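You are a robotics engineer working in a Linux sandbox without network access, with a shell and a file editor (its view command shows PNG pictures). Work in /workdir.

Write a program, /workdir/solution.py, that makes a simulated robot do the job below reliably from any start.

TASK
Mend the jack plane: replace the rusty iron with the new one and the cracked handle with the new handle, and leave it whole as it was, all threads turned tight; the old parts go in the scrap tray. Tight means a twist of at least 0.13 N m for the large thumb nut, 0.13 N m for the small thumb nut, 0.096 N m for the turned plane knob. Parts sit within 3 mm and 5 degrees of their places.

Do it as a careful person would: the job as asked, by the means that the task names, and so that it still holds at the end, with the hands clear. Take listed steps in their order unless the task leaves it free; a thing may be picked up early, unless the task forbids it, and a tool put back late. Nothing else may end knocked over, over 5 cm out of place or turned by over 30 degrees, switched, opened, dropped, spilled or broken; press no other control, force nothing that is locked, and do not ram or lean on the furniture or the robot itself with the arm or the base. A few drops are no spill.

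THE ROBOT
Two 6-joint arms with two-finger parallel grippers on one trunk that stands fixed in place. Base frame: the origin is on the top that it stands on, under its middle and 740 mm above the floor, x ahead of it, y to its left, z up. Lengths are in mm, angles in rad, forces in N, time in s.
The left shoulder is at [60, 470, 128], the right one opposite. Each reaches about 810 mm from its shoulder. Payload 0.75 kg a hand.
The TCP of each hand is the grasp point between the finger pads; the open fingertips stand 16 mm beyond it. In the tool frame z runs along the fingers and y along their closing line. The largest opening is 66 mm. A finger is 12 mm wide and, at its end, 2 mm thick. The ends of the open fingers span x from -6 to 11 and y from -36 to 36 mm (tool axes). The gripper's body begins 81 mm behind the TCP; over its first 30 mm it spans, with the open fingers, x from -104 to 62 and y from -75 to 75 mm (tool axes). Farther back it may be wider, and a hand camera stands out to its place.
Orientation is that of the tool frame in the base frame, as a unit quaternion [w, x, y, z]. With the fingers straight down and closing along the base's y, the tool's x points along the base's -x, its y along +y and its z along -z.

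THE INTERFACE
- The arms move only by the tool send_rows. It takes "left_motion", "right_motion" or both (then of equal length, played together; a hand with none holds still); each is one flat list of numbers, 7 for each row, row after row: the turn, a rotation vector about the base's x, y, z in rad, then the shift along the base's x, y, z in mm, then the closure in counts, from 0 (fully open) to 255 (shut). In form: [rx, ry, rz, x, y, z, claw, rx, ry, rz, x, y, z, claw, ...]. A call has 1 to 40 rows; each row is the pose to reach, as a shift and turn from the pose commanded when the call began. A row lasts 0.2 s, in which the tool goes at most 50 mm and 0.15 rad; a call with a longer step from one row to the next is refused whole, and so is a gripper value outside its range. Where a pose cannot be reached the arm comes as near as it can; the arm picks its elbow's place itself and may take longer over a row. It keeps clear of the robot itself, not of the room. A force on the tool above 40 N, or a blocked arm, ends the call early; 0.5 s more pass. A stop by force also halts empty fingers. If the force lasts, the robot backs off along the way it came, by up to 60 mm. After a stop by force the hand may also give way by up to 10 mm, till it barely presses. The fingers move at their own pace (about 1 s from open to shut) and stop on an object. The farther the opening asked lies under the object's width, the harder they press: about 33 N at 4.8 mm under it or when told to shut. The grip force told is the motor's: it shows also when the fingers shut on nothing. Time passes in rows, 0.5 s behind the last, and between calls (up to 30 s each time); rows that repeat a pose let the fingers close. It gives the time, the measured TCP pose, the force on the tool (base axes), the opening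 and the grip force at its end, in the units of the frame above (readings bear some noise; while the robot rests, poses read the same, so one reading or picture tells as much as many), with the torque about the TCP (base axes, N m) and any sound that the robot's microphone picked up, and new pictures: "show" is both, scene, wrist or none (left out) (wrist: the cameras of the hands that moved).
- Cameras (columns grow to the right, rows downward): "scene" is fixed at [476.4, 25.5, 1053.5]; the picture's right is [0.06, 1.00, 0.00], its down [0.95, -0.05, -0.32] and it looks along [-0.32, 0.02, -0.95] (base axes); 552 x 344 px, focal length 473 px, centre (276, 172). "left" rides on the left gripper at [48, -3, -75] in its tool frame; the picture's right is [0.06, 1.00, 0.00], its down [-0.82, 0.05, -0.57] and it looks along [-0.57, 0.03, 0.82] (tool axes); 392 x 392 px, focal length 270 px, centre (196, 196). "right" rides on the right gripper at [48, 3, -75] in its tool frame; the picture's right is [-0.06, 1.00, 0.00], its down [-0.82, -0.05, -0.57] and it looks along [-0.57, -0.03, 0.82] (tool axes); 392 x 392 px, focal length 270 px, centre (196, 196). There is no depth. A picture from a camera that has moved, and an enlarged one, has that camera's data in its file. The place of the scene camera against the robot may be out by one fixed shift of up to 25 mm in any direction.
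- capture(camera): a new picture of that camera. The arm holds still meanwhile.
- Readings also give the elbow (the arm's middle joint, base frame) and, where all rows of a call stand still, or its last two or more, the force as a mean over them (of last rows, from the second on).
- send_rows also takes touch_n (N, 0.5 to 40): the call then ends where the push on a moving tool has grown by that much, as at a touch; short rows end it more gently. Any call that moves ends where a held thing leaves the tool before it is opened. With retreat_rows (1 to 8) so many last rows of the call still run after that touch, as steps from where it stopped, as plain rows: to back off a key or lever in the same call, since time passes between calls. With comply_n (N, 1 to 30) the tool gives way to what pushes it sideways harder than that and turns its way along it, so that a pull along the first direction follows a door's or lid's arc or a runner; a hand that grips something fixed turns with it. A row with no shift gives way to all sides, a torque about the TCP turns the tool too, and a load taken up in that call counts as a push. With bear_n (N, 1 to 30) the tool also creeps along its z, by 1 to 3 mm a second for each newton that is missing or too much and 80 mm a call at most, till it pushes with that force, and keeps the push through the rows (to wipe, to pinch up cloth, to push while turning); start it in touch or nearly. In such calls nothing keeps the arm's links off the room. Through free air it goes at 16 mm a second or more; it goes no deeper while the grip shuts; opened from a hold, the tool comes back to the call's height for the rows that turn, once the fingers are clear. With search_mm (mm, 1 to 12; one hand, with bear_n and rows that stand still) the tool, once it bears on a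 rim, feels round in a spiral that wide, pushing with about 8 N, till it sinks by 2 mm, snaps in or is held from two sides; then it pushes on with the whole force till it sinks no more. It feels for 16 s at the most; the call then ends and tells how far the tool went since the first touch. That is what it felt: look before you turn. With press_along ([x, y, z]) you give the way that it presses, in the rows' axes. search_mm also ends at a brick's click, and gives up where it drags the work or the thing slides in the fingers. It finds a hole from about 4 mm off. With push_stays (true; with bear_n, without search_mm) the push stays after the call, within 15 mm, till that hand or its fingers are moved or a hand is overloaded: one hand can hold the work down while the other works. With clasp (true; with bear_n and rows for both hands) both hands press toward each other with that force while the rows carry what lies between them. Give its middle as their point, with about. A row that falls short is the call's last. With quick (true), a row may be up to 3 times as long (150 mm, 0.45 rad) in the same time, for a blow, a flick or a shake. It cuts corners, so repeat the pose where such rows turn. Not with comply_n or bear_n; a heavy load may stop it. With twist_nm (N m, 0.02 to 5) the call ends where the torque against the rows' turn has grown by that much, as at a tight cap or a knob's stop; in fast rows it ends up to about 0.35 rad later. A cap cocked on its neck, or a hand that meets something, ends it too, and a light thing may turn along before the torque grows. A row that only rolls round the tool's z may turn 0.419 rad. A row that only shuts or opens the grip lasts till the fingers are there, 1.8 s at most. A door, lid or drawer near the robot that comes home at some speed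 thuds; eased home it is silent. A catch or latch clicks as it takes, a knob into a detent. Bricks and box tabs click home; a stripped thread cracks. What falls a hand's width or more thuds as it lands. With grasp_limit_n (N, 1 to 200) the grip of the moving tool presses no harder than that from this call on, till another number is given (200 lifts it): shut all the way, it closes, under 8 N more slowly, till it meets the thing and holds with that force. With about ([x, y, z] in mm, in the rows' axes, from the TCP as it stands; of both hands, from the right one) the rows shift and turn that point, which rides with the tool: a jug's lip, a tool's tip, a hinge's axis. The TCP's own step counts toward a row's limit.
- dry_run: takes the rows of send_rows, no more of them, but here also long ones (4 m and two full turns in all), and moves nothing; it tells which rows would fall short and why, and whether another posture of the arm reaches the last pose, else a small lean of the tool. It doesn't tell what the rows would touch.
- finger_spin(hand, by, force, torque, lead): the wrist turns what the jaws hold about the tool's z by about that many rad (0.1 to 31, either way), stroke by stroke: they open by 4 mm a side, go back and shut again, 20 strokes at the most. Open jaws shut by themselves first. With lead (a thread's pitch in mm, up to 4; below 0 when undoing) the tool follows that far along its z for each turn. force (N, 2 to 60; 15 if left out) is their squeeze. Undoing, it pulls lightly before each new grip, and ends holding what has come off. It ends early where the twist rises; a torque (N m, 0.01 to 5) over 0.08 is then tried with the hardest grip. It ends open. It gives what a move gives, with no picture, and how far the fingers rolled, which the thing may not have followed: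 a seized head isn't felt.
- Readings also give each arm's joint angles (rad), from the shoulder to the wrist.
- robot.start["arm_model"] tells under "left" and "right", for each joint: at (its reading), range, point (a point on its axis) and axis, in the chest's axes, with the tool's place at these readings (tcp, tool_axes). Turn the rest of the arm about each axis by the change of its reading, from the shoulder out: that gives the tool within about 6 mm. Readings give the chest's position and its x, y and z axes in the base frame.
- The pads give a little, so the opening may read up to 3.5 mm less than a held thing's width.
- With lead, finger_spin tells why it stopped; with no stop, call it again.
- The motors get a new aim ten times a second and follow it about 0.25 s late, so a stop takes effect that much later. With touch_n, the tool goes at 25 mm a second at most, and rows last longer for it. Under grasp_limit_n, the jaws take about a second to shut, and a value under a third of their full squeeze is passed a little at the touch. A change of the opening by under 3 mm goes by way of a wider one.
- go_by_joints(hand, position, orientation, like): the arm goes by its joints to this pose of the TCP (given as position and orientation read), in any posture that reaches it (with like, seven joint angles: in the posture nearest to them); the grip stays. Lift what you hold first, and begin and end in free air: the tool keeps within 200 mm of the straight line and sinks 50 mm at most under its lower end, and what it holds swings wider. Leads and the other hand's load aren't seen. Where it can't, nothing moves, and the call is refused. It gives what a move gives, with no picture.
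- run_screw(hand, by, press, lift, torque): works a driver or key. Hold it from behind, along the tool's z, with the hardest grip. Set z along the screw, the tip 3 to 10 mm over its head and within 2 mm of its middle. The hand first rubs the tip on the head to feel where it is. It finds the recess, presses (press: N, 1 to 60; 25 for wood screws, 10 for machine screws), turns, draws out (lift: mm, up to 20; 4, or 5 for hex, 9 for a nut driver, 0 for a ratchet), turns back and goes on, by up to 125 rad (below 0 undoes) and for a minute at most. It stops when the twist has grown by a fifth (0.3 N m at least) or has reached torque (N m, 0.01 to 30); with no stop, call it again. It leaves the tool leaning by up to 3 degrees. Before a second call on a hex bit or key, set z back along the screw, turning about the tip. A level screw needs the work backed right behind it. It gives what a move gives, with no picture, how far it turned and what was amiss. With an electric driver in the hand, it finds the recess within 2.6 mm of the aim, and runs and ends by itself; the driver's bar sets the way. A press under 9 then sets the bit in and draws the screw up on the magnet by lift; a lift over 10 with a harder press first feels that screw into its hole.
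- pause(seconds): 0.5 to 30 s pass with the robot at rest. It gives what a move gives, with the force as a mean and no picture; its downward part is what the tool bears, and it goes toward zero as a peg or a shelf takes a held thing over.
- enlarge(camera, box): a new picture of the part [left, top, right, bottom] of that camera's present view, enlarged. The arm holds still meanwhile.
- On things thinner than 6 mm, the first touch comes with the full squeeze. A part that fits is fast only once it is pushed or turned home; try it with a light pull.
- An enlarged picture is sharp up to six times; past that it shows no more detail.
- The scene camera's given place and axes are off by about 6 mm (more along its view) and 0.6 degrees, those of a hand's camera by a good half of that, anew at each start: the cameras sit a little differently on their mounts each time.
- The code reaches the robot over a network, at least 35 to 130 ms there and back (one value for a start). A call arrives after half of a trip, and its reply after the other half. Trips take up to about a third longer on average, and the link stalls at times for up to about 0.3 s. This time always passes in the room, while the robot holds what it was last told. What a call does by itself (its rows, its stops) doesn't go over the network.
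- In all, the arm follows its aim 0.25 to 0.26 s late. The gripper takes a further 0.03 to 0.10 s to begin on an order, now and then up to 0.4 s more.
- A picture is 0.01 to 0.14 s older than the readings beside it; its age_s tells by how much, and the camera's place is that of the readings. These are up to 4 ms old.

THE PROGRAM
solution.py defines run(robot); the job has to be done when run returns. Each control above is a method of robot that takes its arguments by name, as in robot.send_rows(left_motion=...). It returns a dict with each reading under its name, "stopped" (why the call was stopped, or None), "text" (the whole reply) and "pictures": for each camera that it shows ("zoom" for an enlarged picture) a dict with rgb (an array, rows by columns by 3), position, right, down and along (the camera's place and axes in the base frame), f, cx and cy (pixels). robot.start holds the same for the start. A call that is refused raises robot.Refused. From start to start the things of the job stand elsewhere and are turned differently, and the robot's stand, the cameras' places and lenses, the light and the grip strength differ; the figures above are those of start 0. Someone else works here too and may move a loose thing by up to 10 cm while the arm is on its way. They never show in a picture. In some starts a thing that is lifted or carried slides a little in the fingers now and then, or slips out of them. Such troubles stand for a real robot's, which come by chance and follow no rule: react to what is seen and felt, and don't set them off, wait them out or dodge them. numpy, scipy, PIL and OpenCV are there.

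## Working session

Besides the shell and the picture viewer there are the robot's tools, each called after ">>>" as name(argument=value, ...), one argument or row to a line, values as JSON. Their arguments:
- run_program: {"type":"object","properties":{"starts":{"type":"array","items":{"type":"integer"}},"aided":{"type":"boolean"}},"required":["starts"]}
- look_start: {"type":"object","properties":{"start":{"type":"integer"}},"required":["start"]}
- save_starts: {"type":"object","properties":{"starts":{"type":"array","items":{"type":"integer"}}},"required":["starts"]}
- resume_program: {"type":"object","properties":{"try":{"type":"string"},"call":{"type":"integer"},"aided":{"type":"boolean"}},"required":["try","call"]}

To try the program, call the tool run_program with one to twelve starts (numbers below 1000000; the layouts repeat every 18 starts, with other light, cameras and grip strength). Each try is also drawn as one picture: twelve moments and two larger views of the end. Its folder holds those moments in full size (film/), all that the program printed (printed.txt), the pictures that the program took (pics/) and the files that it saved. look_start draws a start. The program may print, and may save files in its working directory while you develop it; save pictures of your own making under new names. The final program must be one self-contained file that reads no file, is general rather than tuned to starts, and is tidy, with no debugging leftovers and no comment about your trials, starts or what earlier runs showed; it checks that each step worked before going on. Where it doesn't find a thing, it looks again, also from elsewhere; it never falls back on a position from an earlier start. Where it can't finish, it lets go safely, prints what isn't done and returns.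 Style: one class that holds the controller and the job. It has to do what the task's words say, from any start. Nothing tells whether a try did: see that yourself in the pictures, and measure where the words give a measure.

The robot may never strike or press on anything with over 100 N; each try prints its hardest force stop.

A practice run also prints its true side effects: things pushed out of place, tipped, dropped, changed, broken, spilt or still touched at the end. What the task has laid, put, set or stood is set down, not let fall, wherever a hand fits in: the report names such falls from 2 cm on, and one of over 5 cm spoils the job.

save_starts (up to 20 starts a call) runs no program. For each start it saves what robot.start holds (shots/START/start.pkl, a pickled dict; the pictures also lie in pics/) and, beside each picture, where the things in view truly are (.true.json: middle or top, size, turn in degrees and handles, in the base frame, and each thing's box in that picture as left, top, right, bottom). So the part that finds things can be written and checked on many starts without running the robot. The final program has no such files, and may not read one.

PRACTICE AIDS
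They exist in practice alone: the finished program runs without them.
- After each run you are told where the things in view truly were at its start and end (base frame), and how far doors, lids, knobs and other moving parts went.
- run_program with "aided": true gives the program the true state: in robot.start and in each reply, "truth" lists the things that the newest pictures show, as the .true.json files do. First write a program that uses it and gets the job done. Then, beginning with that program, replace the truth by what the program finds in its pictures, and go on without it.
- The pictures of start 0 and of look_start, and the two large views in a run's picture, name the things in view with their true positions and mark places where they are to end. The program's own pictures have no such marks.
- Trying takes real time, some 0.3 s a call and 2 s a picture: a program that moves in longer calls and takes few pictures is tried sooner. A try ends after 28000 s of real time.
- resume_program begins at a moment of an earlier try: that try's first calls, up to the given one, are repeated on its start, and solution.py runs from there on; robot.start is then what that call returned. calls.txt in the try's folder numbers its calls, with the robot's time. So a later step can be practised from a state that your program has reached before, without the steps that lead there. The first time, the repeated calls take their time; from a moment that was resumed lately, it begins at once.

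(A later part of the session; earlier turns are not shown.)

>>> run_program(
  starts=[195,198,199,200,201,202,203,204,206,207,208,223],
  aided=true,
)

```text
start 195: the program ran to its end; ended at 1689 s after 814 calls; force stops 0; side effects: none; picture: runs/042_start195/film.png
truly, at the start (base frame, mm): jack plane middle [139.0, 92.0, 54.0], turned 78.0 degrees; new iron middle [262.0, 336.0, 14.0], turned 89.0 degrees; lever cap middle [135.0, 70.0, 26.0], turned 78.0 degrees; new handle middle [91.0, 114.0, 30.0], turned 141.0 degrees; turned plane knob middle [115.0, -26.0, 32.0], turned 78.0 degrees; large thumb nut middle [136.0, 76.0, 50.0], turned 78.0 degrees; small thumb nut middle [159.0, 188.0, 107.0], turned 78.0 degrees; rusty iron middle [136.0, 75.0, 16.0], turned 78.0 degrees; cracked handle middle [159.0, 188.0, 53.0], turned 78.0 degrees; scrap top [160.0, -230.0, 4.0], turned 90.0 degrees; iron rest middle [232.0, 336.0, 6.0], turned 89.0 degrees; scrap tray middle [160.0, -230.0, 14.0], turned 90.0 degrees
truly, at the end (base frame, mm): jack plane middle [140.0, 102.0, 54.0], turned 78.0 degrees; new iron middle [136.0, 84.0, 15.0], turned 78.0 degrees; lever cap middle [135.0, 79.0, 26.0], turned 78.0 degrees; new handle middle [161.0, 198.0, 53.0], turned 78.0 degrees; turned plane knob middle [114.0, -16.0, 32.0], turned 78.0 degrees; large thumb nut middle [136.0, 86.0, 50.0], turned 150.0 degrees; small thumb nut middle [160.0, 198.0, 107.0], turned -71.0 degrees; rusty iron middle [223.0, -228.0, 6.0], turned 90.0 degrees; cracked handle middle [161.0, -244.0, 51.0], turned -90.0 degrees; scrap top [160.0, -230.0, 4.0], turned 90.0 degrees; iron rest middle [232.0, 336.0, 6.0], turned 89.0 degrees; scrap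 tray middle [160.0, -230.0, 14.0], turned 90.0 degrees
[614] Mishap: the small nut is not where it was.
[814] The plane is mended.

start 198: the program ran to its end; ended at 1552 s after 740 calls; force stops 0; side effects: none; picture: runs/042_start198/film.png
truly, at the start (base frame, mm): jack plane middle [164.0, -20.0, 54.0], turned 113.0 degrees; new iron middle [243.0, 322.0, 14.0], turned 75.0 degrees; lever cap middle [173.0, -41.0, 26.0], turned 113.0 degrees; new handle middle [53.0, 199.0, 47.0], turned -3.0 degrees; turned plane knob middle [212.0, -130.0, 32.0], turned 113.0 degrees; large thumb nut middle [171.0, -35.0, 50.0], turned 113.0 degrees; small thumb nut middle [126.0, 70.0, 107.0], turned 113.0 degrees; rusty iron middle [171.0, -35.0, 16.0], turned 113.0 degrees; cracked handle middle [126.0, 70.0, 53.0], turned 113.0 degrees; scrap top [210.0, -280.0, 4.0], turned 90.0 degrees; scrap tray middle [210.0, -280.0, 14.0], turned 90.0 degrees; iron rest middle [214.0, 330.0, 6.0], turned 75.0 degrees
truly, at the end (base frame, mm): jack plane middle [163.0, -22.0, 54.0], turned 108.0 degrees; new iron middle [168.0, -38.0, 15.0], turned 108.0 degrees; lever cap middle [170.0, -43.0, 26.0], turned 108.0 degrees; new handle middle [133.0, 71.0, 53.0], turned 108.0 degrees; turned plane knob middle [200.0, -136.0, 32.0], turned 108.0 degrees; large thumb nut middle [168.0, -37.0, 50.0], turned -151.0 degrees; small thumb nut middle [133.0, 71.0, 107.0], turned 113.0 degrees; rusty iron middle [258.0, -281.0, 6.0], turned 90.0 degrees; cracked handle middle [164.0, -295.0, 51.0], turned -180.0 degrees; scrap top [210.0, -280.0, 4.0], turned 90.0 degrees; iron rest middle [214.0, 330.0, 6.0], turned 75.0 degrees; scrap tray middle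 [210.0, -280.0, 14.0], turned 90.0 degrees
[740] The plane is mended.

start 199: the program ran to its end; ended at 1861 s after 927 calls; force stops 0; side effects: none; picture: runs/042_start199/film.png
truly, at the start (base frame, mm): jack plane middle [103.0, 66.0, 54.0], turned 95.0 degrees; new iron middle [254.0, 254.0, 14.0], turned 120.0 degrees; lever cap middle [105.0, 43.0, 26.0], turned 95.0 degrees; new handle middle [218.0, 258.0, 28.0], turned -143.0 degrees; turned plane knob middle [113.0, -54.0, 32.0], turned 95.0 degrees; large thumb nut middle [104.0, 50.0, 50.0], turned 95.0 degrees; small thumb nut middle [95.0, 163.0, 107.0], turned 95.0 degrees; rusty iron middle [104.0, 49.0, 16.0], turned 95.0 degrees; cracked handle middle [95.0, 163.0, 53.0], turned 95.0 degrees; iron rest middle [228.0, 239.0, 6.0], turned 120.0 degrees; scrap tray middle [160.0, -230.0, 14.0], turned 90.0 degrees
truly, at the end (base frame, mm): jack plane middle [110.0, 54.0, 54.0], turned 95.0 degrees; new iron middle [112.0, 37.0, 16.0], turned 95.0 degrees; lever cap middle [113.0, 31.0, 26.0], turned 95.0 degrees; new handle middle [101.0, 151.0, 53.0], turned 95.0 degrees; turned plane knob middle [121.0, -65.0, 32.0], turned 95.0 degrees; large thumb nut middle [112.0, 38.0, 50.0], turned 80.0 degrees; small thumb nut middle [101.0, 152.0, 107.0], turned -80.0 degrees; rusty iron middle [224.0, -229.0, 6.0], turned -90.0 degrees; cracked handle middle [119.0, -190.0, 51.0], turned 0.0 degrees; scrap top [160.0, -230.0, 4.0], turned 90.0 degrees; iron rest middle [228.0, 239.0, 6.0], turned 120.0 degrees; scrap tray middle [160.0, -230.0, 14.0], turned 90.0 degrees
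[570] Mishap: the left arm stopped in row 1 (left hand): the held thing left the tool; the commanded pose is now the measured one.
[599] Mishap: the left arm stopped in row 13 (left hand): the held thing left the tool; the commanded pose is now the measured one.
[927] The plane is mended.

start 200: the program ran to its end; ended at 1578 s after 762 calls; force stops 0; side effects: none; picture: runs/042_start200/film.png
truly, at the start (base frame, mm): jack plane middle [161.0, 28.0, 54.0], turned 111.0 degrees; new iron middle [262.0, 318.0, 14.0], turned 107.0 degrees; lever cap middle [170.0, 7.0, 26.0], turned 111.0 degrees; new handle middle [33.0, 146.0, 47.0], turned -96.0 degrees; turned plane knob middle [205.0, -83.0, 32.0], turned 111.0 degrees; large thumb nut middle [167.0, 13.0, 50.0], turned 111.0 degrees; small thumb nut middle [125.0, 119.0, 107.0], turned 111.0 degrees; rusty iron middle [167.0, 13.0, 16.0], turned 111.0 degrees; cracked handle middle [125.0, 119.0, 53.0], turned 111.0 degrees; scrap top [160.0, -230.0, 4.0], turned 90.0 degrees; scrap tray middle [160.0, -230.0, 14.0], turned 90.0 degrees; iron rest middle [233.0, 309.0, 6.0], turned 107.0 degrees
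truly, at the end (base frame, mm): jack plane middle [156.0, 44.0, 54.0], turned 111.0 degrees; new iron middle [162.0, 29.0, 16.0], turned 111.0 degrees; lever cap middle [165.0, 23.0, 26.0], turned 111.0 degrees; new handle middle [121.0, 136.0, 53.0], turned 111.0 degrees; turned plane knob middle [199.0, -68.0, 32.0], turned 111.0 degrees; large thumb nut middle [162.0, 29.0, 50.0], turned 158.0 degrees; small thumb nut middle [122.0, 136.0, 107.0], turned 139.0 degrees; rusty iron middle [206.0, -227.0, 6.0], turned -90.0 degrees; cracked handle middle [116.0, -242.0, 51.0], turned 180.0 degrees; scrap top [160.0, -230.0, 4.0], turned 90.0 degrees; iron rest middle [233.0, 309.0, 6.0], turned 107.0 degrees; scrap tray middle [160.0, -230.0, 14.0], turned 90.0 degrees
[762] The plane is mended.

start 201: the program ran to its end; ended at 1905 s after 906 calls; force stops 0; side effects: none; picture: runs/042_start201/film.png
truly, at the start (base frame, mm): jack plane middle [145.0, 60.0, 54.0], turned 100.0 degrees; new iron middle [213.0, 352.0, 14.0], turned 101.0 degrees; lever cap middle [149.0, 38.0, 26.0], turned 100.0 degrees; new handle middle [274.0, 29.0, 47.0], turned 114.0 degrees; turned plane knob middle [166.0, -58.0, 32.0], turned 100.0 degrees; large thumb nut middle [147.0, 44.0, 50.0], turned 100.0 degrees; small thumb nut middle [127.0, 156.0, 107.0], turned 100.0 degrees; rusty iron middle [148.0, 43.0, 16.0], turned 100.0 degrees; cracked handle middle [127.0, 156.0, 53.0], turned 100.0 degrees; scrap top [160.0, -230.0, 4.0], turned 90.0 degrees; iron rest middle [184.0, 346.0, 6.0], turned 101.0 degrees; scrap tray middle [160.0, -230.0, 14.0], turned 90.0 degrees
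truly, at the end (base frame, mm): jack plane middle [153.0, 65.0, 54.0], turned 95.0 degrees; new iron middle [155.0, 49.0, 16.0], turned 95.0 degrees; lever cap middle [156.0, 42.0, 26.0], turned 95.0 degrees; new handle middle [145.0, 163.0, 53.0], turned 95.0 degrees; turned plane knob middle [164.0, -54.0, 32.0], turned 95.0 degrees; large thumb nut middle [155.0, 49.0, 50.0], turned 107.0 degrees; small thumb nut middle [145.0, 163.0, 107.0], turned -106.0 degrees; rusty iron middle [223.0, -227.0, 6.0], turned -90.0 degrees; cracked handle middle [158.0, -246.0, 51.0], turned -90.0 degrees; scrap top [159.0, -230.0, 4.0], turned 90.0 degrees; iron rest middle [185.0, 345.0, 6.0], turned 101.0 degrees; scrap tray middle [159.0, -230.0, 14.0], turned 90.0 degrees
[474] Mishap: the left arm stopped in row 1 (left hand): the held thing left the tool; the commanded pose is now the measured one.
[500] Mishap: the left arm stopped in row 12 (left hand): the held thing left the tool; the commanded pose is now the measured one.
[524] Mishap: the left arm stopped in row 17 (left hand): the held thing left the tool; the commanded pose is now the measured one.
[697] Mishap: the left arm stopped in row 9 (left hand): the held thing left the tool; the commanded pose is now the measured one.
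[906] The plane is mended.

start 202: the program ran to its end; ended at 1469 s after 694 calls; force stops 0; side effects: none; picture: runs/042_start202/film.png
truly, at the start (base frame, mm): jack plane middle [154.0, 81.0, 54.0], turned 73.0 degrees; new iron middle [241.0, 388.0, 14.0], turned 96.0 degrees; lever cap middle [148.0, 59.0, 26.0], turned 73.0 degrees; new handle middle [-24.0, 178.0, 47.0], turned 81.0 degrees; turned plane knob middle [120.0, -34.0, 32.0], turned 73.0 degrees; large thumb nut middle [149.0, 65.0, 50.0], turned 73.0 degrees; small thumb nut middle [182.0, 175.0, 107.0], turned 73.0 degrees; rusty iron middle [149.0, 65.0, 16.0], turned 73.0 degrees; cracked handle middle [182.0, 175.0, 53.0], turned 73.0 degrees; iron rest middle [211.0, 385.0, 6.0], turned 96.0 degrees; scrap tray middle [160.0, -230.0, 14.0], turned 90.0 degrees
truly, at the end (base frame, mm): jack plane middle [154.0, 92.0, 54.0], turned 68.0 degrees; new iron middle [147.0, 75.0, 16.0], turned 68.0 degrees; lever cap middle [145.0, 70.0, 26.0], turned 68.0 degrees; new handle middle [190.0, 182.0, 53.0], turned 69.0 degrees; turned plane knob middle [110.0, -20.0, 32.0], turned 68.0 degrees; large thumb nut middle [148.0, 77.0, 50.0], turned 87.0 degrees; small thumb nut middle [190.0, 183.0, 107.0], turned 68.0 degrees; rusty iron middle [100.0, -231.0, 6.0], turned 90.0 degrees; cracked handle middle [205.0, -188.0, 51.0], turned 0.0 degrees; scrap top [160.0, -230.0, 4.0], turned 90.0 degrees; iron rest middle [211.0, 385.0, 6.0], turned 96.0 degrees; scrap tray middle [160.0, -230.0, 14.0], turned 90.0 degrees
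[694] The plane is mended.

start 203: the program ran to its end; ended at 1546 s after 765 calls; force stops 0; side effects: none; picture: runs/042_start203/film.png
truly, at the start (base frame, mm): jack plane middle [136.0, 35.0, 54.0], turned 94.0 degrees; new iron middle [227.0, 298.0, 14.0], turned 101.0 degrees; lever cap middle [137.0, 12.0, 26.0], turned 94.0 degrees; new handle middle [39.0, 89.0, 47.0], turned 176.0 degrees; turned plane knob middle [144.0, -85.0, 32.0], turned 94.0 degrees; large thumb nut middle [137.0, 19.0, 50.0], turned 94.0 degrees; small thumb nut middle [130.0, 132.0, 107.0], turned 94.0 degrees; rusty iron middle [137.0, 18.0, 16.0], turned 94.0 degrees; cracked handle middle [130.0, 132.0, 53.0], turned 94.0 degrees; scrap top [160.0, -230.0, 4.0], turned 90.0 degrees; iron rest middle [197.0, 293.0, 6.0], turned 101.0 degrees; scrap tray middle [160.0, -230.0, 14.0], turned 90.0 degrees
truly, at the end (base frame, mm): jack plane middle [137.0, 41.0, 54.0], turned 92.0 degrees; new iron middle [138.0, 23.0, 16.0], turned 92.0 degrees; lever cap middle [139.0, 17.0, 26.0], turned 92.0 degrees; new handle middle [134.0, 138.0, 53.0], turned 92.0 degrees; turned plane knob middle [142.0, -79.0, 32.0], turned 92.0 degrees; large thumb nut middle [138.0, 25.0, 50.0], turned 139.0 degrees; small thumb nut middle [134.0, 138.0, 107.0], turned 20.0 degrees; rusty iron middle [99.0, -231.0, 6.0], turned 90.0 degrees; cracked handle middle [205.0, -189.0, 51.0], turned 0.0 degrees; scrap top [160.0, -230.0, 4.0], turned 90.0 degrees; iron rest middle [197.0, 293.0, 6.0], turned 101.0 degrees; scrap tray middle [160.0, -230.0, 14.0], turned 90.0 degrees
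[765] The plane is mended.

start 204: the program ran to its end; ended at 1538 s after 736 calls; force stops 0; side effects: none; picture: runs/042_start204/film.png
truly, at the start (base frame, mm): jack plane middle [133.0, 35.0, 54.0], turned 104.0 degrees; new iron middle [266.0, 297.0, 14.0], turned 75.0 degrees; lever cap middle [138.0, 13.0, 26.0], turned 104.0 degrees; new handle middle [269.0, 170.0, 47.0], turned -165.0 degrees; turned plane knob middle [161.0, -82.0, 32.0], turned 104.0 degrees; large thumb nut middle [137.0, 19.0, 50.0], turned 104.0 degrees; small thumb nut middle [110.0, 130.0, 107.0], turned 104.0 degrees; rusty iron middle [137.0, 18.0, 16.0], turned 104.0 degrees; cracked handle middle [110.0, 130.0, 53.0], turned 104.0 degrees; scrap top [160.0, -230.0, 4.0], turned 90.0 degrees; scrap tray middle [160.0, -230.0, 14.0], turned 90.0 degrees; iron rest middle [237.0, 305.0, 6.0], turned 75.0 degrees
truly, at the end (base frame, mm): jack plane middle [130.0, 44.0, 54.0], turned 102.0 degrees; new iron middle [133.0, 27.0, 16.0], turned 102.0 degrees; lever cap middle [135.0, 21.0, 26.0], turned 102.0 degrees; new handle middle [109.0, 139.0, 53.0], turned 103.0 degrees; turned plane knob middle [155.0, -73.0, 32.0], turned 102.0 degrees; large thumb nut middle [134.0, 28.0, 50.0], turned 141.0 degrees; small thumb nut middle [110.0, 140.0, 107.0], turned -156.0 degrees; rusty iron middle [222.0, -231.0, 6.0], turned 90.0 degrees; cracked handle middle [162.0, -246.0, 51.0], turned -91.0 degrees; scrap top [160.0, -230.0, 4.0], turned 90.0 degrees; iron rest middle [237.0, 305.0, 6.0], turned 75.0 degrees; scrap tray middle [160.0, -230.0, 14.0], turned 90.0 degrees
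[736] The plane is mended.

start 206: the program ran to its end; ended at 1470 s after 709 calls; force stops 0; side effects: none; picture: runs/042_start206/film.png
truly, at the start (base frame, mm): jack plane middle [135.0, 18.0, 54.0], turned 102.0 degrees; new iron middle [242.0, 252.0, 14.0], turned 69.0 degrees; lever cap middle [140.0, -4.0, 26.0], turned 102.0 degrees; new handle middle [275.0, -43.0, 47.0], turned 35.0 degrees; turned plane knob middle [160.0, -100.0, 32.0], turned 102.0 degrees; large thumb nut middle [139.0, 2.0, 50.0], turned 102.0 degrees; small thumb nut middle [116.0, 114.0, 107.0], turned 102.0 degrees; rusty iron middle [139.0, 1.0, 16.0], turned 102.0 degrees; cracked handle middle [116.0, 114.0, 53.0], turned 102.0 degrees; scrap top [210.0, -280.0, 4.0], turned 90.0 degrees; iron rest middle [214.0, 263.0, 6.0], turned 69.0 degrees; scrap tray middle [210.0, -280.0, 14.0], turned 90.0 degrees
truly, at the end (base frame, mm): jack plane middle [135.0, 27.0, 54.0], turned 99.0 degrees; new iron middle [138.0, 10.0, 16.0], turned 99.0 degrees; lever cap middle [139.0, 4.0, 26.0], turned 99.0 degrees; new handle middle [119.0, 125.0, 53.0], turned 99.0 degrees; turned plane knob middle [154.0, -91.0, 32.0], turned 99.0 degrees; large thumb nut middle [137.0, 12.0, 50.0], turned 115.0 degrees; small thumb nut middle [119.0, 124.0, 107.0], turned -148.0 degrees; rusty iron middle [259.0, -282.0, 6.0], turned -90.0 degrees; cracked handle middle [164.0, -293.0, 51.0], turned -89.0 degrees; scrap top [209.0, -280.0, 4.0], turned 90.0 degrees; scrap tray middle [209.0, -280.0, 14.0], turned 90.0 degrees; iron rest middle [214.0, 263.0, 6.0], turned 69.0 degrees
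[709] The plane is mended.

start 207: the program ran to its end; ended at 1620 s after 769 calls; force stops 0; side effects: none; picture: runs/042_start207/film.png
truly, at the start (base frame, mm): jack plane middle [161.0, 48.0, 54.0], turned 75.0 degrees; new iron middle [186.0, 310.0, 14.0], turned 72.0 degrees; lever cap middle [155.0, 26.0, 26.0], turned 75.0 degrees; new handle middle [3.0, 132.0, 47.0], turned -26.0 degrees; turned plane knob middle [130.0, -68.0, 32.0], turned 75.0 degrees; large thumb nut middle [157.0, 33.0, 50.0], turned 75.0 degrees; small thumb nut middle [187.0, 143.0, 107.0], turned 75.0 degrees; rusty iron middle [157.0, 32.0, 16.0], turned 75.0 degrees; cracked handle middle [187.0, 143.0, 53.0], turned 75.0 degrees; scrap top [160.0, -230.0, 4.0], turned 90.0 degrees; iron rest middle [158.0, 319.0, 6.0], turned 72.0 degrees; scrap tray middle [160.0, -230.0, 14.0], turned 90.0 degrees
truly, at the end (base frame, mm): jack plane middle [163.0, 53.0, 54.0], turned 73.0 degrees; new iron middle [158.0, 37.0, 16.0], turned 73.0 degrees; lever cap middle [157.0, 31.0, 26.0], turned 73.0 degrees; new handle middle [192.0, 147.0, 53.0], turned 73.0 degrees; turned plane knob middle [128.0, -61.0, 32.0], turned 73.0 degrees; large thumb nut middle [158.0, 38.0, 50.0], turned -158.0 degrees; small thumb nut middle [191.0, 147.0, 107.0], turned 73.0 degrees; rusty iron middle [223.0, -228.0, 6.0], turned 90.0 degrees; cracked handle middle [162.0, -243.0, 51.0], turned 90.0 degrees; iron rest middle [158.0, 319.0, 6.0], turned 72.0 degrees; scrap tray middle [160.0, -230.0, 14.0], turned 90.0 degrees
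[302] Mishap: the left arm stopped in row 8 (left hand): the held thing left the tool; the commanded pose is now the measured one.
[769] The plane is mended.

start 208: the program ran to its end; ended at 1735 s after 796 calls; force stops 0; side effects: none; picture: runs/042_start208/film.png
truly, at the start (base frame, mm): jack plane middle [169.0, 76.0, 54.0], turned 87.0 degrees; new iron middle [267.0, 362.0, 14.0], turned 101.0 degrees; lever cap middle [168.0, 53.0, 26.0], turned 87.0 degrees; new handle middle [48.0, 234.0, 47.0], turned 34.0 degrees; turned plane knob middle [164.0, -44.0, 32.0], turned 87.0 degrees; large thumb nut middle [168.0, 60.0, 50.0], turned 87.0 degrees; small thumb nut middle [174.0, 174.0, 107.0], turned 87.0 degrees; rusty iron middle [168.0, 59.0, 16.0], turned 87.0 degrees; cracked handle middle [174.0, 174.0, 53.0], turned 87.0 degrees; iron rest middle [238.0, 356.0, 6.0], turned 101.0 degrees; scrap tray middle [160.0, -230.0, 14.0], turned 90.0 degrees
truly, at the end (base frame, mm): jack plane middle [154.0, 72.0, 54.0], turned 91.0 degrees; new iron middle [154.0, 54.0, 16.0], turned 91.0 degrees; lever cap middle [154.0, 48.0, 26.0], turned 92.0 degrees; new handle middle [152.0, 169.0, 53.0], turned 91.0 degrees; turned plane knob middle [157.0, -48.0, 32.0], turned 91.0 degrees; large thumb nut middle [154.0, 56.0, 50.0], turned 17.0 degrees; small thumb nut middle [151.0, 170.0, 107.0], turned -148.0 degrees; rusty iron middle [223.0, -230.0, 6.0], turned 91.0 degrees; cracked handle middle [161.0, -243.0, 51.0], turned -90.0 degrees; scrap top [160.0, -230.0, 4.0], turned 90.0 degrees; iron rest middle [238.0, 356.0, 6.0], turned 101.0 degrees; scrap tray middle [160.0, -230.0, 14.0], turned 90.0 degrees
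[128] Mishap: the left arm stopped in row 5 (left hand): the held thing left the tool; the commanded pose is now the measured one.
[155] Mishap: the left arm stopped in row 8 (left hand): the held thing left the tool; the commanded pose is now the measured one.
[796] The plane is mended.

start 223: the program ran to its end; ended at 1521 s after 741 calls; force stops 0; side effects: none; picture: runs/042_start223/film.png
truly, at the start (base frame, mm): jack plane middle [111.0, -23.0, 54.0], turned -94.0 degrees; new iron middle [36.0, -264.0, 14.0], turned -114.0 degrees; lever cap middle [113.0, -1.0, 26.0], turned -94.0 degrees; new handle middle [208.0, -319.0, 47.0], turned 31.0 degrees; turned plane knob middle [120.0, 96.0, 32.0], turned -94.0 degrees; large thumb nut middle [113.0, -7.0, 50.0], turned -94.0 degrees; small thumb nut middle [104.0, -121.0, 107.0], turned -94.0 degrees; rusty iron middle [113.0, -7.0, 16.0], turned -94.0 degrees; cracked handle middle [104.0, -121.0, 53.0], turned -94.0 degrees; scrap top [40.0, 230.0, 4.0], turned -90.0 degrees; plane leaflet middle [333.0, 23.0, 133.0], turned -90.0 degrees; scrap tray middle [40.0, 230.0, 14.0], turned -90.0 degrees; iron rest middle [63.0, -277.0, 6.0], turned -114.0 degrees
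truly, at the end (base frame, mm): jack plane middle [112.0, -34.0, 54.0], turned -96.0 degrees; new iron middle [113.0, -17.0, 16.0], turned -96.0 degrees; lever cap middle [114.0, -10.0, 26.0], turned -96.0 degrees; new handle middle [103.0, -131.0, 53.0], turned -96.0 degrees; turned plane knob middle [124.0, 86.0, 32.0], turned -96.0 degrees; large thumb nut middle [113.0, -18.0, 50.0], turned -97.0 degrees; small thumb nut middle [102.0, -131.0, 107.0], turned -140.0 degrees; rusty iron middle [-23.0, 228.0, 6.0], turned -90.0 degrees; cracked handle middle [86.0, 226.0, 51.0], turned 180.0 degrees; scrap top [40.0, 230.0, 4.0], turned -90.0 degrees; iron rest middle [63.0, -277.0, 6.0], turned -114.0 degrees
[741] The plane is mended.
```

```bash
cd /workdir; for s in 201 199; do echo "#### $s"; grep -n -B7 -A6 'STOP' runs/042_start$s/log.txt | grep -v 'fit o' | cut -c1-230 | head -70; done
```

```text
#### 201
412-[381-382 t880] close left large nut w 28.4 G 15.5
413-[382-384 t890] roll left True j5 -2.899 lag -0.001 Tz 0.02 F [-0.4, 1.1, 0.2] turns 1.39
414-[385-386 t896] roll left True j5 2.892 lag 0.008 Tz -0.03 F [-0.7, 0.8, -1.3] turns 0.46
416-[386-387 t896] look left plane jack plan [143, 66, 54] 99 0 | large thu [145, 50, 50] 38 0
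417-[387-388 t898] settle left at [150.  48.  62.] miss [-0.  -0.4  0. ] [-0.5  0.   0.7] F [-0.4, -0.2, 0.3] w 42.5
418-[388-389 t899] close left large nut w 29.1 G 17.1
419:  [390] send_rows {'twist_nm': 0.09} STOP stopped in row 33 (left hand): the torque grew by the amount asked; the commanded pose is now the measured one
420-[389-390 t908] roll left False j5 -1.656 lag 0.000 Tz -0.11 F [0.5, -0.3, 4.6] turns 0.46
421-[391-392 t910] anchor left [151.38  47.75  61.17] F [-0.3, 1.4, -1.0]
422-[392-393 t912] roll left True j5 0.244 lag 0.006 Tz -0.02 F [0.1, -1.6, 0.3] turns -0.26
425-[393-394 t913] look left plane jack plan [143, 65, 54] 98 0 | large thu [145, 50, 50] 140 0
--
484-[468-469 t1048] settle left at [133. 162. 124.] miss [-0.5 -0.  -0. ] [ 0.2 -0.4  0.1] F [0.5, -0.9, -0.9] w 35.4
485-[469-470 t1049] close left small nut w 20.5 G 33.2
486-[470-471 t1053] roll left True j5 2.896 lag 0.004 Tz 0.01 F [-1.5, 2.7, -0.1] turns 5.54
487-[471-472 t1055] glide left at [133. 163. 132.] miss [0.2 0.2 0.1] [ 0.5  0.2 -1. ] F [0.8, -0.8, -3.5] w 20.5
488-[472-473 t1056] glide left at [133. 163. 140.] miss [ 0.3  0.1 -0.3] [-0.3  0.6 -0.9] F [-0.3, 0.7, -2.2] w 0.0
489-[471-473 t1056] tug left True F [-0.3, 0.7, -2.2]
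490-[473-473 t1056] take left small nut [ 0.37  0.21 18.49]
491:  [474] send_rows {} STOP stopped in row 1 (left hand): the held thing left the tool; the commanded pose is now the measured one
492-!!!! Mishap: the left arm stopped in row 1 (left hand): the held thing left the tool; the commanded pose is now the measured one.
493-   "", line 2012, in attempt
494-   "", line 1920, in set_aside
495-   "", line 1856, in unscrew
496-   "", line 1618, in rise
497-   "", line 896, in play
--
521-[494-495 t1105] look left plane jack plan [142, 67, 54] 98 0 | small thu [128, 164, 113] -106 0
522-[495-496 t1108] glide left at [132. 163. 122.] miss [ 0.2  0.2 -0.1] [-0.3  0.3 -2. ] F [-0.4, -0.2, -1.0] w 35.4
524-[496-497 t1108] look left plane jack plan [142, 67, 54] 98 0 | small thu [128, 164, 113] -106 0
525-[497-498 t1110] settle left at [132. 163. 122.] miss [-0.1  0.1 -0. ] [-0.2  0.1 -1.1] F [0.0, -0.1, -1.6] w 35.4
526-[498-499 t1111] close left small nut w 20.4 G 32.3
527:  [500] send_rows {} STOP stopped in row 12 (left hand): the held thing left the tool; the commanded pose is now the measured one
528-!!!! Mishap: the left arm stopped in row 12 (left hand): the held thing left the tool; the commanded pose is now the measured one.
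529-   "", line 2012, in attempt
530-   "", line 1920, in set_aside
531-   "", line 1851, in unscrew
532-   "", line 1036, in roll
533-   "", line 881, in send
--
554-[517-518 t1151] look left plane jack plan [150, 53, 54] 98 0 | small thu [136, 150, 113] -110 0
555-[518-519 t1154] glide left at [142. 149. 122.] miss [0.3 0.2 0.3] [ 0.6  1.3 -1.7] F [0.0, -1.7, 0.2] w 35.0
557-[519-520 t1154] look left plane jack plan [150, 53, 54] 98 0 | small thu [136, 150, 113] -110 0
558-[520-522 t1157] settle left at [141. 150. 122.] miss [-0.2  0.1  0.1] [ 0.2  0.  -0.7] F [-0.3, 0.7, -1.5] w 35.0
559-[522-523 t1158] close left small nut w 20.7 G 33.4
560:  [524] send_rows {} STOP stopped in row 17 (left hand): the held thing left the tool; the commanded pose is now the measured one
561-!!!! Mishap: the left arm stopped in row 17 (left hand): the held thing left the tool; the commanded pose is now the measured one.
562-   "", line 2012, in attempt
563-   "", line 1920, in set_aside
564-   "", line 1851, in unscrew
565-   "", line 1036, in roll
566-   "", line 881, in send
--
777-[691-692 t1495] close left small nut w 20.7 G 32.8
778-[692-692 t1495] take left small nut [-0.01 -0.   19.29]
779-[692-693 t1497] glide left at [240. 156.  35.] miss [-0.2 -0.1 -0.1] [ 0.4 -0.6  0.8] F [-0.1, -0.2, -1.3] w 20.7
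780-[693-694 t1499] glide left at [240. 156.  47.] miss [-0.2 -0.1 -0.3] [ 0.5 -0.4  0.1] F [0.6, -0.8, -0.3] w 20.7
781-[694-695 t1501] glide left at [240. 156.  59.] miss [-0.3 -0.2 -0.3] [ 0.2 -0.8 -0.2] F [1.2, -1.7, -0.8] w 20.7
783-[696-696 t1502] wrist_for small nut left -2.9 2.9
784:  [697] send_rows {} STOP stopped in row 9 (left hand): the held thing left the tool; the commanded pose is now the measured one
785-!!!! Mishap: the left arm stopped in row 9 (left hand): the held thing left the tool; the commanded pose is now the measured one.
786-   "", line 2012, in attempt
787-   "", line 1966, in screw_on
788-   "", line 1867, in start_nut
789-   "", line 1026, in travel
790-   "", line 896, in play
--
918-[807-808 t1744] close left small nut w 20.6 G 14.2
919-[808-810 t1753] roll left True j5 -2.892 lag -0.008 Tz 0.02 F [0.0, 0.9, 0.0] turns 1.39
920-[811-812 t1758] roll left True j5 2.897 lag 0.003 Tz -0.02 F [0.8, 0.7, 0.0] turns 0.47
#### 199
489-[462-463 t1008] close left large nut w 29.1 G 14.9
490-[463-464 t1015] roll left True j5 -0.696 lag -0.004 Tz -0.02 F [-0.5, 1.6, -1.3] turns 0.85
491-[465-466 t1019] roll left True j5 2.897 lag 0.003 Tz -0.03 F [-0.3, -0.1, -0.1] turns 0.28
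493-[466-467 t1020] look left plane jack plan [104, 63, 54] 94 0 | large thu [106, 47, 50] -65 0
494-[467-468 t1021] settle left at [104.  46.  62.] miss [ 0.2 -0.4  0. ] [-0.1  0.3 -0.6] F [0.1, 0.9, -1.9] w 42.4
495-[468-469 t1022] close left large nut w 28.8 G 14.2
496:  [470] send_rows {'twist_nm': 0.09} STOP stopped in row 24 (left hand): the torque grew by the amount asked; the commanded pose is now the measured one
497-[469-470 t1030] roll left False j5 -0.489 lag 0.000 Tz -0.13 F [-0.3, 1.3, 0.7] turns 0.28
498-[471-472 t1031] anchor left [104.31  47.63  62.46] F [0.3, -0.8, 0.2]
499-[472-473 t1034] roll left True j5 1.346 lag 0.004 Tz 0.0 F [0.6, 1.7, 0.3] turns -0.26
501-[473-474 t1034] look left plane jack plan [105, 62, 54] 95 0 | large thu [106, 46, 50] 108 0
502-[474-476 t1037] settle left at [104.  46.  61.] miss [-0.5  0.1  0.1] [0.  0.3 1. ] F [0.2, -0.9, -0.6] w 42.4
--
567-[564-565 t1186] close left small nut w 20.0 G 33.1
568-[565-566 t1190] roll left True j5 2.896 lag 0.004 Tz -0.01 F [0.2, 0.6, 0.7] turns 5.54
569-[566-567 t1192] glide left at [ 95. 163. 132.] miss [ 0.2  0.1 -0. ] [-0.3  1.  -2.5] F [0.2, -1.8, -1.3] w 20.0
570-[567-568 t1193] glide left at [ 95. 163. 140.] miss [ 0.1  0.  -0. ] [-0.2 -0.1 -0.5] F [0.1, -1.7, -3.1] w 20.0
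571-[566-568 t1193] tug left True F [0.1, -1.7, -3.1]
572-[568-568 t1193] take left small nut [-0.34  0.05 19.1 ]
573-[568-569 t1195] glide left at [ 95. 163. 153.] miss [ 0.1 -0.1 -0. ] [-0.1 -0.3 -1.5] F [-0.6, 0.2, -0.3] w 0.2
574:  [570] send_rows {'show': 'wrist'} STOP stopped in row 1 (left hand): the held thing left the tool; the commanded pose is now the measured one
575-!!!! Mishap: the left arm stopped in row 1 (left hand): the held thing left the tool; the commanded pose is now the measured one.
576-   "", line 2012, in attempt
577-   "", line 1920, in set_aside
578-   "", line 1857, in unscrew
579-   "", line 1135, in look
580-   "", line 1041, in photo
--
609-[592-593 t1247] close left small nut w 20.5 G 32.9
610-[593-594 t1252] roll left True j5 2.887 lag 0.013 Tz -0.14 F [-1.0, -0.5, 0.8] turns 3.19
611-[595-596 t1257] roll left True j5 -2.892 lag -0.008 Tz 0.04 F [-0.2, -0.1, 1.2] turns 4.12
613-[596-597 t1258] look left plane jack plan [105, 63, 54] 95 0 | small thu [96, 161, 113] -114 0
614-[597-597 t1258] settle left at [ 94. 164. 122.] miss [ 0.  0. -0.] [-0.6 -0.1 -0.3] F [-0.3, -0.9, 0.3] w 35.6
615-[597-598 t1259] close left small nut w 20.6 G 32.8
616:  [599] send_rows {} STOP stopped in row 13 (left hand): the held thing left the tool; the commanded pose is now the measured one
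617-!!!! Mishap: the left arm stopped in row 13 (left hand): the held thing left the tool; the commanded pose is now the measured one.
618-   "", line 2012, in attempt
619-   "", line 1920, in set_aside
620-   "", line 1851, in unscrew
621-   "", line 1036, in roll
622-   "", line 881, in send
--
882-[812-813 t1691] close left small nut w 20.7 G 15.6
883-[813-815 t1701] roll left True j5 -2.894 lag -0.006 Tz 0.04 F [0.0, -0.7, -0.6] turns 1.39
884-[816-817 t1706] roll left True j5 2.896 lag 0.004 Tz -0.02 F [0.6, -1.0, 0.9] turns 0.46
886-[817-818 t1707] look left plane jack plan [110, 54, 54] 95 0 | small thu [101, 152, 107] 123 0
887-[818-818 t1707] settle left at [ 99. 151. 119.] miss [-0.4 -0.4 -0.3] [-0.3 -0.3 -1.5] F [-0.4, -0.8, 0.6] w 34.6
888-[818-819 t1709] close left small nut w 20.8 G 15.8
889:  [820] send_rows {'twist_nm': 0.09} STOP stopped in row 24 (left hand): the torque grew by the amount asked; the commanded pose is now the measured one
890-[819-820 t1714] roll left False j5 -0.449 lag 0.000 Tz -0.15 F [0.9, 0.8, 0.3] turns 0.46
891-[821-822 t1716] anchor left [ 99.66 152.12 120.17] F [-0.2, 0.1, -0.7]
892-[822-823 t1718] roll left True j5 0.253 lag -0.003 Tz -0.03 F [0.4, 1.6, -0.9] turns -0.07
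894-[823-824 t1718] look left plane jack plan [110, 54, 54] 95 0 | small thu [101, 152, 107] -66 0
895-[824-825 t1720] settle left at [100. 152. 119.] miss [-0.2 -0.  -0.1] [-0.2  0.3 -0. ] F [1.0, -2.6, 0.5] w 35.8
```

View /workdir/runs/042_start201/film.png

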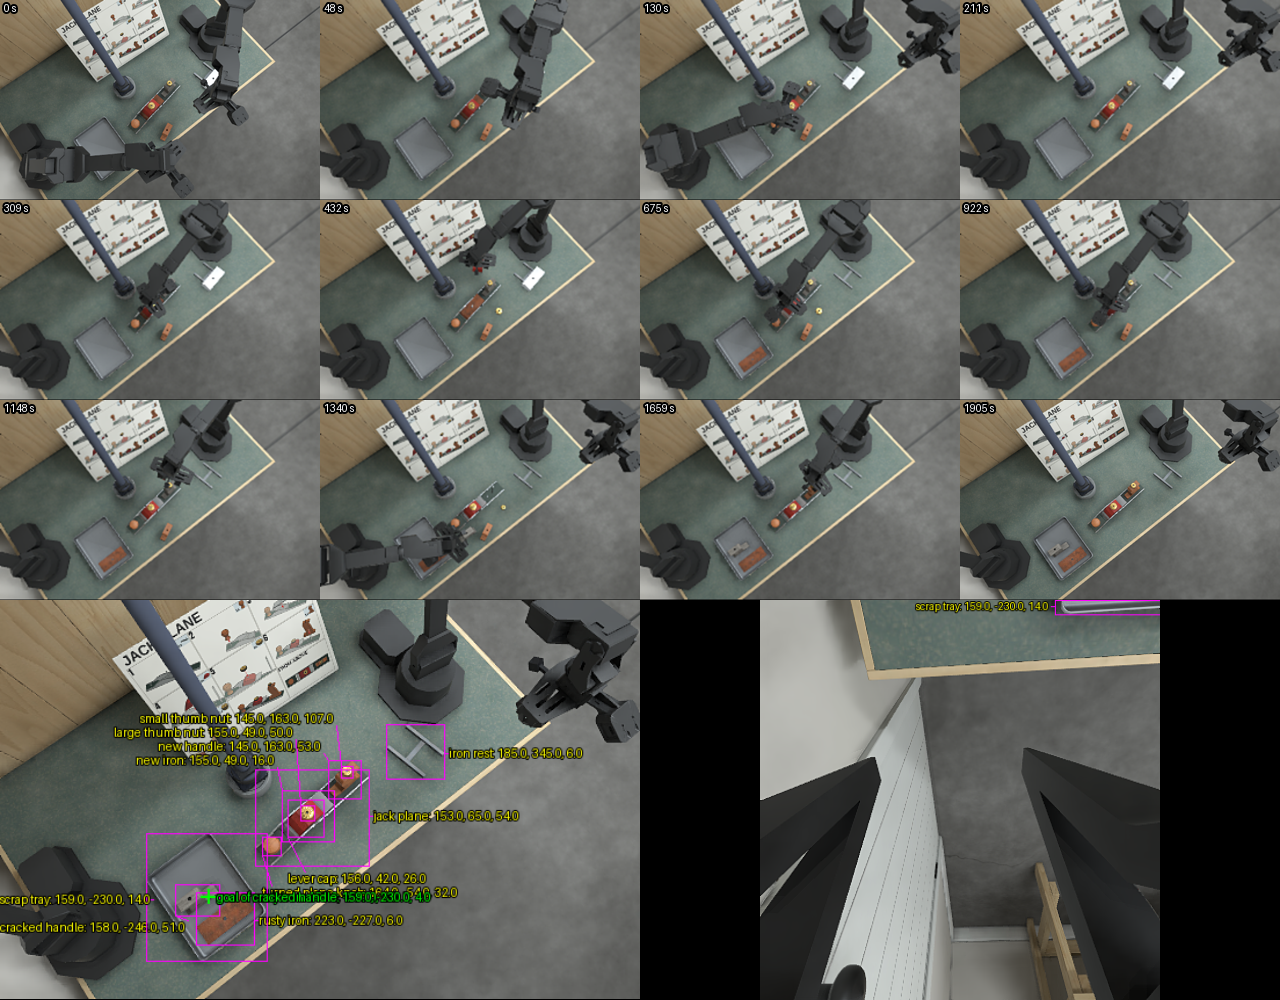

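```bash
cd /workdir && sed -n 476,610p runs/042_start201/log.txt | grep -v '"", line' | cut -c1-200
```

```text
[460-461 t1031] settle left at [133. 161. 123.] miss [-0.   0.1  0.1] [-0.2 -0.1 -0.6] F [0.3, -0.9, -0.2] w 35.2
[461-462 t1032] close left small nut w 20.6 G 33.2
[462-463 t1036] roll left True j5 2.894 lag 0.006 Tz -0.05 F [-1.5, 3.8, 0.2] turns 4.62
[463-464 t1038] glide left at [134. 162. 132.] miss [-0.8 -0.3 -0.4] [ 0.4 -1.7  3.7] F [1.5, -0.1, -11.7] w 20.6
[463-465 t1040] tug left False F [-0.9, 3.2, 2.6]
[466-467 t1045] roll left True j5 -2.885 lag -0.015 Tz 0.05 F [0.5, 0.6, 0.2] turns 5.54
   fit o134 confirm plane share 0.86 step [-0.  0.  0.] [ 1.1  0.1 -0. ]
[467-468 t1046] look left plane jack plan [142, 67, 54] 98 0 | small thu [128, 164, 112] -78 0
[468-469 t1048] settle left at [133. 162. 124.] miss [-0.5 -0.  -0. ] [ 0.2 -0.4  0.1] F [0.5, -0.9, -0.9] w 35.4
[469-470 t1049] close left small nut w 20.5 G 33.2
[470-471 t1053] roll left True j5 2.896 lag 0.004 Tz 0.01 F [-1.5, 2.7, -0.1] turns 5.54
[471-472 t1055] glide left at [133. 163. 132.] miss [0.2 0.2 0.1] [ 0.5  0.2 -1. ] F [0.8, -0.8, -3.5] w 20.5
[472-473 t1056] glide left at [133. 163. 140.] miss [ 0.3  0.1 -0.3] [-0.3  0.6 -0.9] F [-0.3, 0.7, -2.2] w 0.0
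[471-473 t1056] tug left True F [-0.3, 0.7, -2.2]
[473-473 t1056] take left small nut [ 0.37  0.21 18.49]
  [474] send_rows {} STOP stopped in row 1 (left hand): the held thing left the tool; the commanded pose is now the measured one
!!!! Mishap: the left arm stopped in row 1 (left hand): the held thing left the tool; the commanded pose is now the measured one.

---- recover small nut set()
[475-476 t1059] anchor left [133.81 160.81 142.54] F [0.1, -0.8, -0.1]
[478-479 t1066] travel left at [ 98. 100. 296.] miss [ 0.1 -0.1 -0. ] [0.8 0.6 0.9] F [-0.3, 1.6, -1.3] w 66.1
[480-480 t1067] candidates small nut  TRUE small thu [128, 164, 113] -106 0
[480-481 t1072] travel left at [ 73. 161. 256.] miss [ 0.3  0.  -0.1] [ 0.1  0.2 -1.3] F [0.1, -1.5, 0.7] w 66.1
[482-482 t1073] candidates small nut [136.2 163.2 102.5] y97.9 t1.7 TRUE small thu [128, 164, 113] -106 0
   fit o135 confirm small nut share 1.00 step [-0.2  0.   0.1] [ 0.7 -3.1  2.5]
[483-484 t1076] travel left at [ 83. 162. 216.] miss [0.3 0.  0.4] [ 0.6 -0.6 -1. ] F [0.2, -0.6, -0.5] w 66.1
   fit o136 confirm small nut share 0.92 step [-0.1  0.   0. ] [-0.1  0.   1. ]
[485-486 t1081] travel left at [112. 126. 186.] miss [ 0.2 -0.   0.1] [-0.2 -0.3 -0.8] F [1.1, 0.5, -1.1] w 66.1
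   fit o137 confirm small nut share 0.98 step [ 0.1 -0.1  0. ] [1.  1.4 0.7]
[487-488 t1090] travel left at [114. 195. 166.] miss [0.  0.2 0. ] [-0.9 -0.3 -0.5] F [0.8, -2.3, 1.3] w 66.1
   fit o138 confirm small nut share 0.86 step [ 0.   0.5 -0. ] [-1.6  0.5  2.2]
[482-489 t1090] study left small nut True [132.2 161.8 100. ] y98.3 t0.1 fitted True TRUE small thu [128, 164, 113] -106 0
[489-489 t1090] wrist_for small nut left -2.9 2.9
[490-492 t1102] travel left at [132. 162. 192.] miss [0.1 0.1 0.2] [-0.5 -1.5 -0.8] F [0.4, 0.7, -1.1] w 35.4
   fit o139 confirm plane share 0.86 step [-0.  -0.1  0.2] [ 1.5 -0.7 -1.9]
[492-493 t1102] look left plane jack plan [142, 67, 54] 98 0 | small thu [128, 164, 113] -106 0
[493-494 t1104] glide left at [132. 163. 157.] miss [0.2 0.1 0.1] [ 0.5 -0.5 -2.6] F [0.0, 1.3, -1.2] w 35.4
[494-494 t1104] settle left at [132. 163. 157.] miss [0.2 0.1 0.1] [ 0.5 -0.5 -2.6] F [0.0, 1.3, -1.2] w 35.4
   fit o140 confirm plane share 0.84 step [-0.  0. -0.] [-0.1  0.3  0.1]
[494-495 t1105] look left plane jack plan [142, 67, 54] 98 0 | small thu [128, 164, 113] -106 0
[495-496 t1108] glide left at [132. 163. 122.] miss [ 0.2  0.2 -0.1] [-0.3  0.3 -2. ] F [-0.4, -0.2, -1.0] w 35.4
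   fit o141 confirm plane share 0.84 step [-0.1  0.2  0. ] [-0.2 -0.1  0.9]
[496-497 t1108] look left plane jack plan [142, 67, 54] 98 0 | small thu [128, 164, 113] -106 0
[497-498 t1110] settle left at [132. 163. 122.] miss [-0.1  0.1 -0. ] [-0.2  0.1 -1.1] F [0.0, -0.1, -1.6] w 35.4
[498-499 t1111] close left small nut w 20.4 G 32.3
  [500] send_rows {} STOP stopped in row 12 (left hand): the held thing left the tool; the commanded pose is now the measured one
!!!! Mishap: the left arm stopped in row 12 (left hand): the held thing left the tool; the commanded pose is now the measured one.

---- recover small nut set()
[501-502 t1116] anchor left [129.93 163.29 122.7 ] F [0.6, -0.2, -0.5]
[504-505 t1123] travel left at [111. 127. 296.] miss [-0.1 -0.   0. ] [ 0.2 -1.1  0.7] F [0.4, 0.2, -0.1] w 66.0
[506-506 t1124] candidates plane [153.4  52.9  -0.7] y97.8 t0.5 TRUE jack plan [150, 53, 54] 98 0
   fit o142 confirm plane share 0.89 step [ 0.3 -0.  -0. ] [ 0.1 -0.1 -0.6]
[507-508 t1129] travel left at [130.  97. 216.] miss [-0.1  0.   0. ] [ 0.7 -1.8 -0.5] F [0.7, 0.8, -0.7] w 66.0
   fit o143 confirm plane share 0.86 step [ 0.1 -0.1 -0.1] [-0.2  0.8 -0.1]
[509-510 t1135] travel left at [177.  90. 186.] miss [ 0.1  0.1 -0. ] [-0.8 -0.8 -0.6] F [0.2, -0.4, -0.1] w 66.0
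   fit o144 confirm plane share 0.80 step [-0.1 -0.1  0. ] [ 0.3  0.1 -0. ]
[511-512 t1141] travel left at [193.  53. 166.] miss [-0.   0.1 -0. ] [-0.6  0.6  0.5] F [0.2, -0.6, -0.1] w 66.0
   fit o145 confirm plane share 0.73 step [ 0.  -0.1 -0.1] [-0.4  0.  -0.3]
[506-513 t1142] study left plane True [155.2  52.2  -0. ] y97.7 t0.0 fitted False TRUE jack plan [150, 53, 54] 98 0
[513-513 t1142] wrist_for small nut left -2.9 2.9
[514-515 t1148] travel left at [142. 149. 192.] miss [0.  0.1 0.1] [ 0.1  0.4 -0.1] F [0.5, -1.8, -0.1] w 35.0
   fit o146 confirm plane share 0.86 step [-0.1  0.1  0.1] [ 0.3  0.1 -0.3]
[515-516 t1148] look left plane jack plan [150, 53, 54] 98 0 | small thu [136, 150, 113] -110 0
[516-517 t1150] glide left at [142. 149. 157.] miss [0.1 0.2 0.1] [-0.7  0.1 -0.8] F [0.4, 0.3, -0.3] w 35.0
[517-517 t1150] settle left at [142. 149. 157.] miss [0.1 0.2 0.1] [-0.7  0.1 -0.8] F [0.4, 0.3, -0.3] w 35.0
   fit o147 confirm plane share 0.83 step [-0.   0.1  0. ] [-0.3  0.3  0.5]
[517-518 t1151] look left plane jack plan [150, 53, 54] 98 0 | small thu [136, 150, 113] -110 0
[518-519 t1154] glide left at [142. 149. 122.] miss [0.3 0.2 0.3] [ 0.6  1.3 -1.7] F [0.0, -1.7, 0.2] w 35.0
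   fit o148 confirm plane share 0.81 step [-0.1  0.2 -0. ] [-0.3  0.3  0.8]
[519-520 t1154] look left plane jack plan [150, 53, 54] 98 0 | small thu [136, 150, 113] -110 0
[520-522 t1157] settle left at [141. 150. 122.] miss [-0.2  0.1  0.1] [ 0.2  0.  -0.7] F [-0.3, 0.7, -1.5] w 35.0
[522-523 t1158] close left small nut w 20.7 G 33.4
  [524] send_rows {} STOP stopped in row 17 (left hand): the held thing left the tool; the commanded pose is now the measured one
!!!! Mishap: the left arm stopped in row 17 (left hand): the held thing left the tool; the commanded pose is now the measured one.

---- recover small nut set()
[525-526 t1164] anchor left [137.51 147.57 122.94] F [0.6, -0.3, -0.2]
[528-529 t1173] travel left at [ 94.  88. 296.] miss [ 0.1 -0.   0.1] [-0.1  0.1 -0.1] F [-0.3, -0.8, -0.2] w 66.1
[530-530 t1174] candidates plane [160.8  62.3  -0.4] y94.1 t0.4 TRUE jack plan [155, 62, 54] 94 0
   fit o149 confirm plane share 0.86 step [0.2 0.1 0. ] [ 0.1  0.  -0.1]
[531-532 t1179] travel left at [119.  88. 216.] miss [ 0.1  0.1 -0. ] [-0.6 -0.2 -1.6] F [-0.4, -2.0, 0.7] w 66.1
   fit o150 confirm plane share 0.82 step [ 0.2  0.1 -0.1] [-0.7  0.8  0.1]
[533-534 t1185] travel left at [162. 105. 186.] miss [0.1 0.1 0.2] [ 0.1 -1.  -0.7] F [-0.9, -0.1, -1.7] w 66.1
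   fit o151 confirm plane share 0.86 step [-0.1 -0.1  0.1] [ 0.1  0.6 -1.5]
[535-536 t1191] travel left at [194.  82. 166.] miss [-0.2 -0.1 -0.2] [-1.1 -2.1  0.5] F [-0.6, 0.7, -0.7] w 66.1
   fit o152 confirm plane share 0.70 step [ 0.  -0.2  0.1] [ 0.4 -0.2  0.6]
[530-537 t1191] study left plane True [162.4  61.7  -0. ] y94.0 t0.0 fitted False TRUE jack plan [155, 62, 54] 94 0
[537-537 t1191] wrist_for small nut left -2.9 2.9
[538-539 t1198] travel left at [156. 159. 192.] miss [ 0.1  0.1 -0.2] [-0.5 -0.6 -0.6] F [-0.6, -0.1, 0.4] w 34.9
   fit o153 confirm plane share 0.85 step [-0.1  0.   0. ] [-0.1  0.9 -0.4]
[539-540 t1199] look left plane jack plan [155, 62, 54] 94 0 | small thu [148, 159, 113] -145 0
[540-541 t1201] glide left at [155. 159. 157.] miss [0.2 0.2 0.3] [ 1.1 -0.7 -1.7] F [0.1, 1.1, -1.2] w 34.9
[541-541 t1201] settle left at [155. 159. 157.] miss [0.2 0.2 0.3] [ 1.1 -0.7 -1.7] F [0.1, 1.1, -1.2] w 34.9
   fit o154 confirm plane share 0.81 step [-0.1  0.1 -0. ] [-0.6 -0.1  0.6]
[541-542 t1202] look left plane jack plan [155, 62, 54] 94 0 | small thu [148, 159, 113] -145 0
[542-543 t1205] glide left at [154. 159. 122.] miss [0.3 0.1 0.4] [ 0.4 -1.1 -2.3] F [-0.9, 1.0, -0.4] w 34.9
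   fit o155 confirm plane share 0.78 step [-0.1  0.1 -0. ] [0.2 0.4 0.6]
[543-544 t1206] look left plane jack plan [155, 62, 54] 94 0 | small thu [148, 159, 113] -145 0
[544-548 t1211] settle left at [154. 159. 122.] miss [ 0.3 -0.1  0.1] [-0.2 -0.1 -0.5] F [0.3, 0.5, -0.4] w 34.9
[548-549 t1212] close left small nut w 20.6 G 33.2
[549-550 t1217] roll left True j5 2.894 lag 0.006 Tz -0.01 F [-0.5, 0.9, -0.4] turns 3.26
[551-552 t1222] roll left True j5 -2.892 lag -0.008 Tz 0.0 F [0.1, 0.4, 0.0] turns 4.19
   fit o156 confirm plane share 0.77 step [-0.   0.  -0.1] [-0.4  0.1 -0.2]
[552-553 t1223] look left plane jack plan [155, 62, 54] 94 0 | small thu [148, 159, 113] -173 0
[553-553 t1223] settle left at [154. 159. 123.] miss [ 0.3 -0.1 -0.1] [ 0.3 -0.4 -0. ] F [0.9, 0.4, -0.6] w 34.7
[553-554 t1224] close left small nut w 20.5 G 33.1
[554-555 t1229] roll left True j5 2.897 lag 0.003 Tz 0.01 F [0.1, 3.7, -0.6] turns 4.19
[556-557 t1234] roll left True j5 -2.897 lag -0.003 Tz 0.01 F [-0.7, 0.0, -0.4] turns 5.11
   fit o157 confirm plane share 0.80 step [ 0.1 -0.1 -0.1] [ 0.9  0.2 -0.5]
[557-558 t1235] look left plane jack plan [155, 63, 54] 94 0 | small thu [148, 160, 113] 160 0
[558-558 t1235] settle left at [154. 160. 124.] miss [ 0.3 -0.   0. ] [0.5 0.  0. ] F [-0.5, -0.2, -0.6] w 35.7
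[558-559 t1236] close left small nut w 20.9 G 32.7
[559-560 t1240] roll left True j5 2.901 lag -0.001 Tz 0.01 F [0.0, 0.5, 0.0] turns 5.11
[560-561 t1242] glide left at [154. 160. 131.] miss [-0.1 -0.2 -0.1] [ 0.8 -0.9  1.4] F [0.0, 0.1, -2.7] w 20.4
[561-562 t1244] glide left at [154. 160. 139.] miss [-0.2  0.1 -0. ] [ 0.2 -0.9  2. ] F [1.0, 0.7, -1.7] w 20.4
[560-562 t1244] tug left True F [1.0, 0.7, -1.7]
[562-562 t1244] take left small nut [ 0.03  0.1  17.56]
[562-563 t1246] glide left at [154. 161. 149.] miss [ 0. -0.  0.] [ 0.2 -0.5  0.6] F [-0.2, -1.0, -1.2] w 20.4
```

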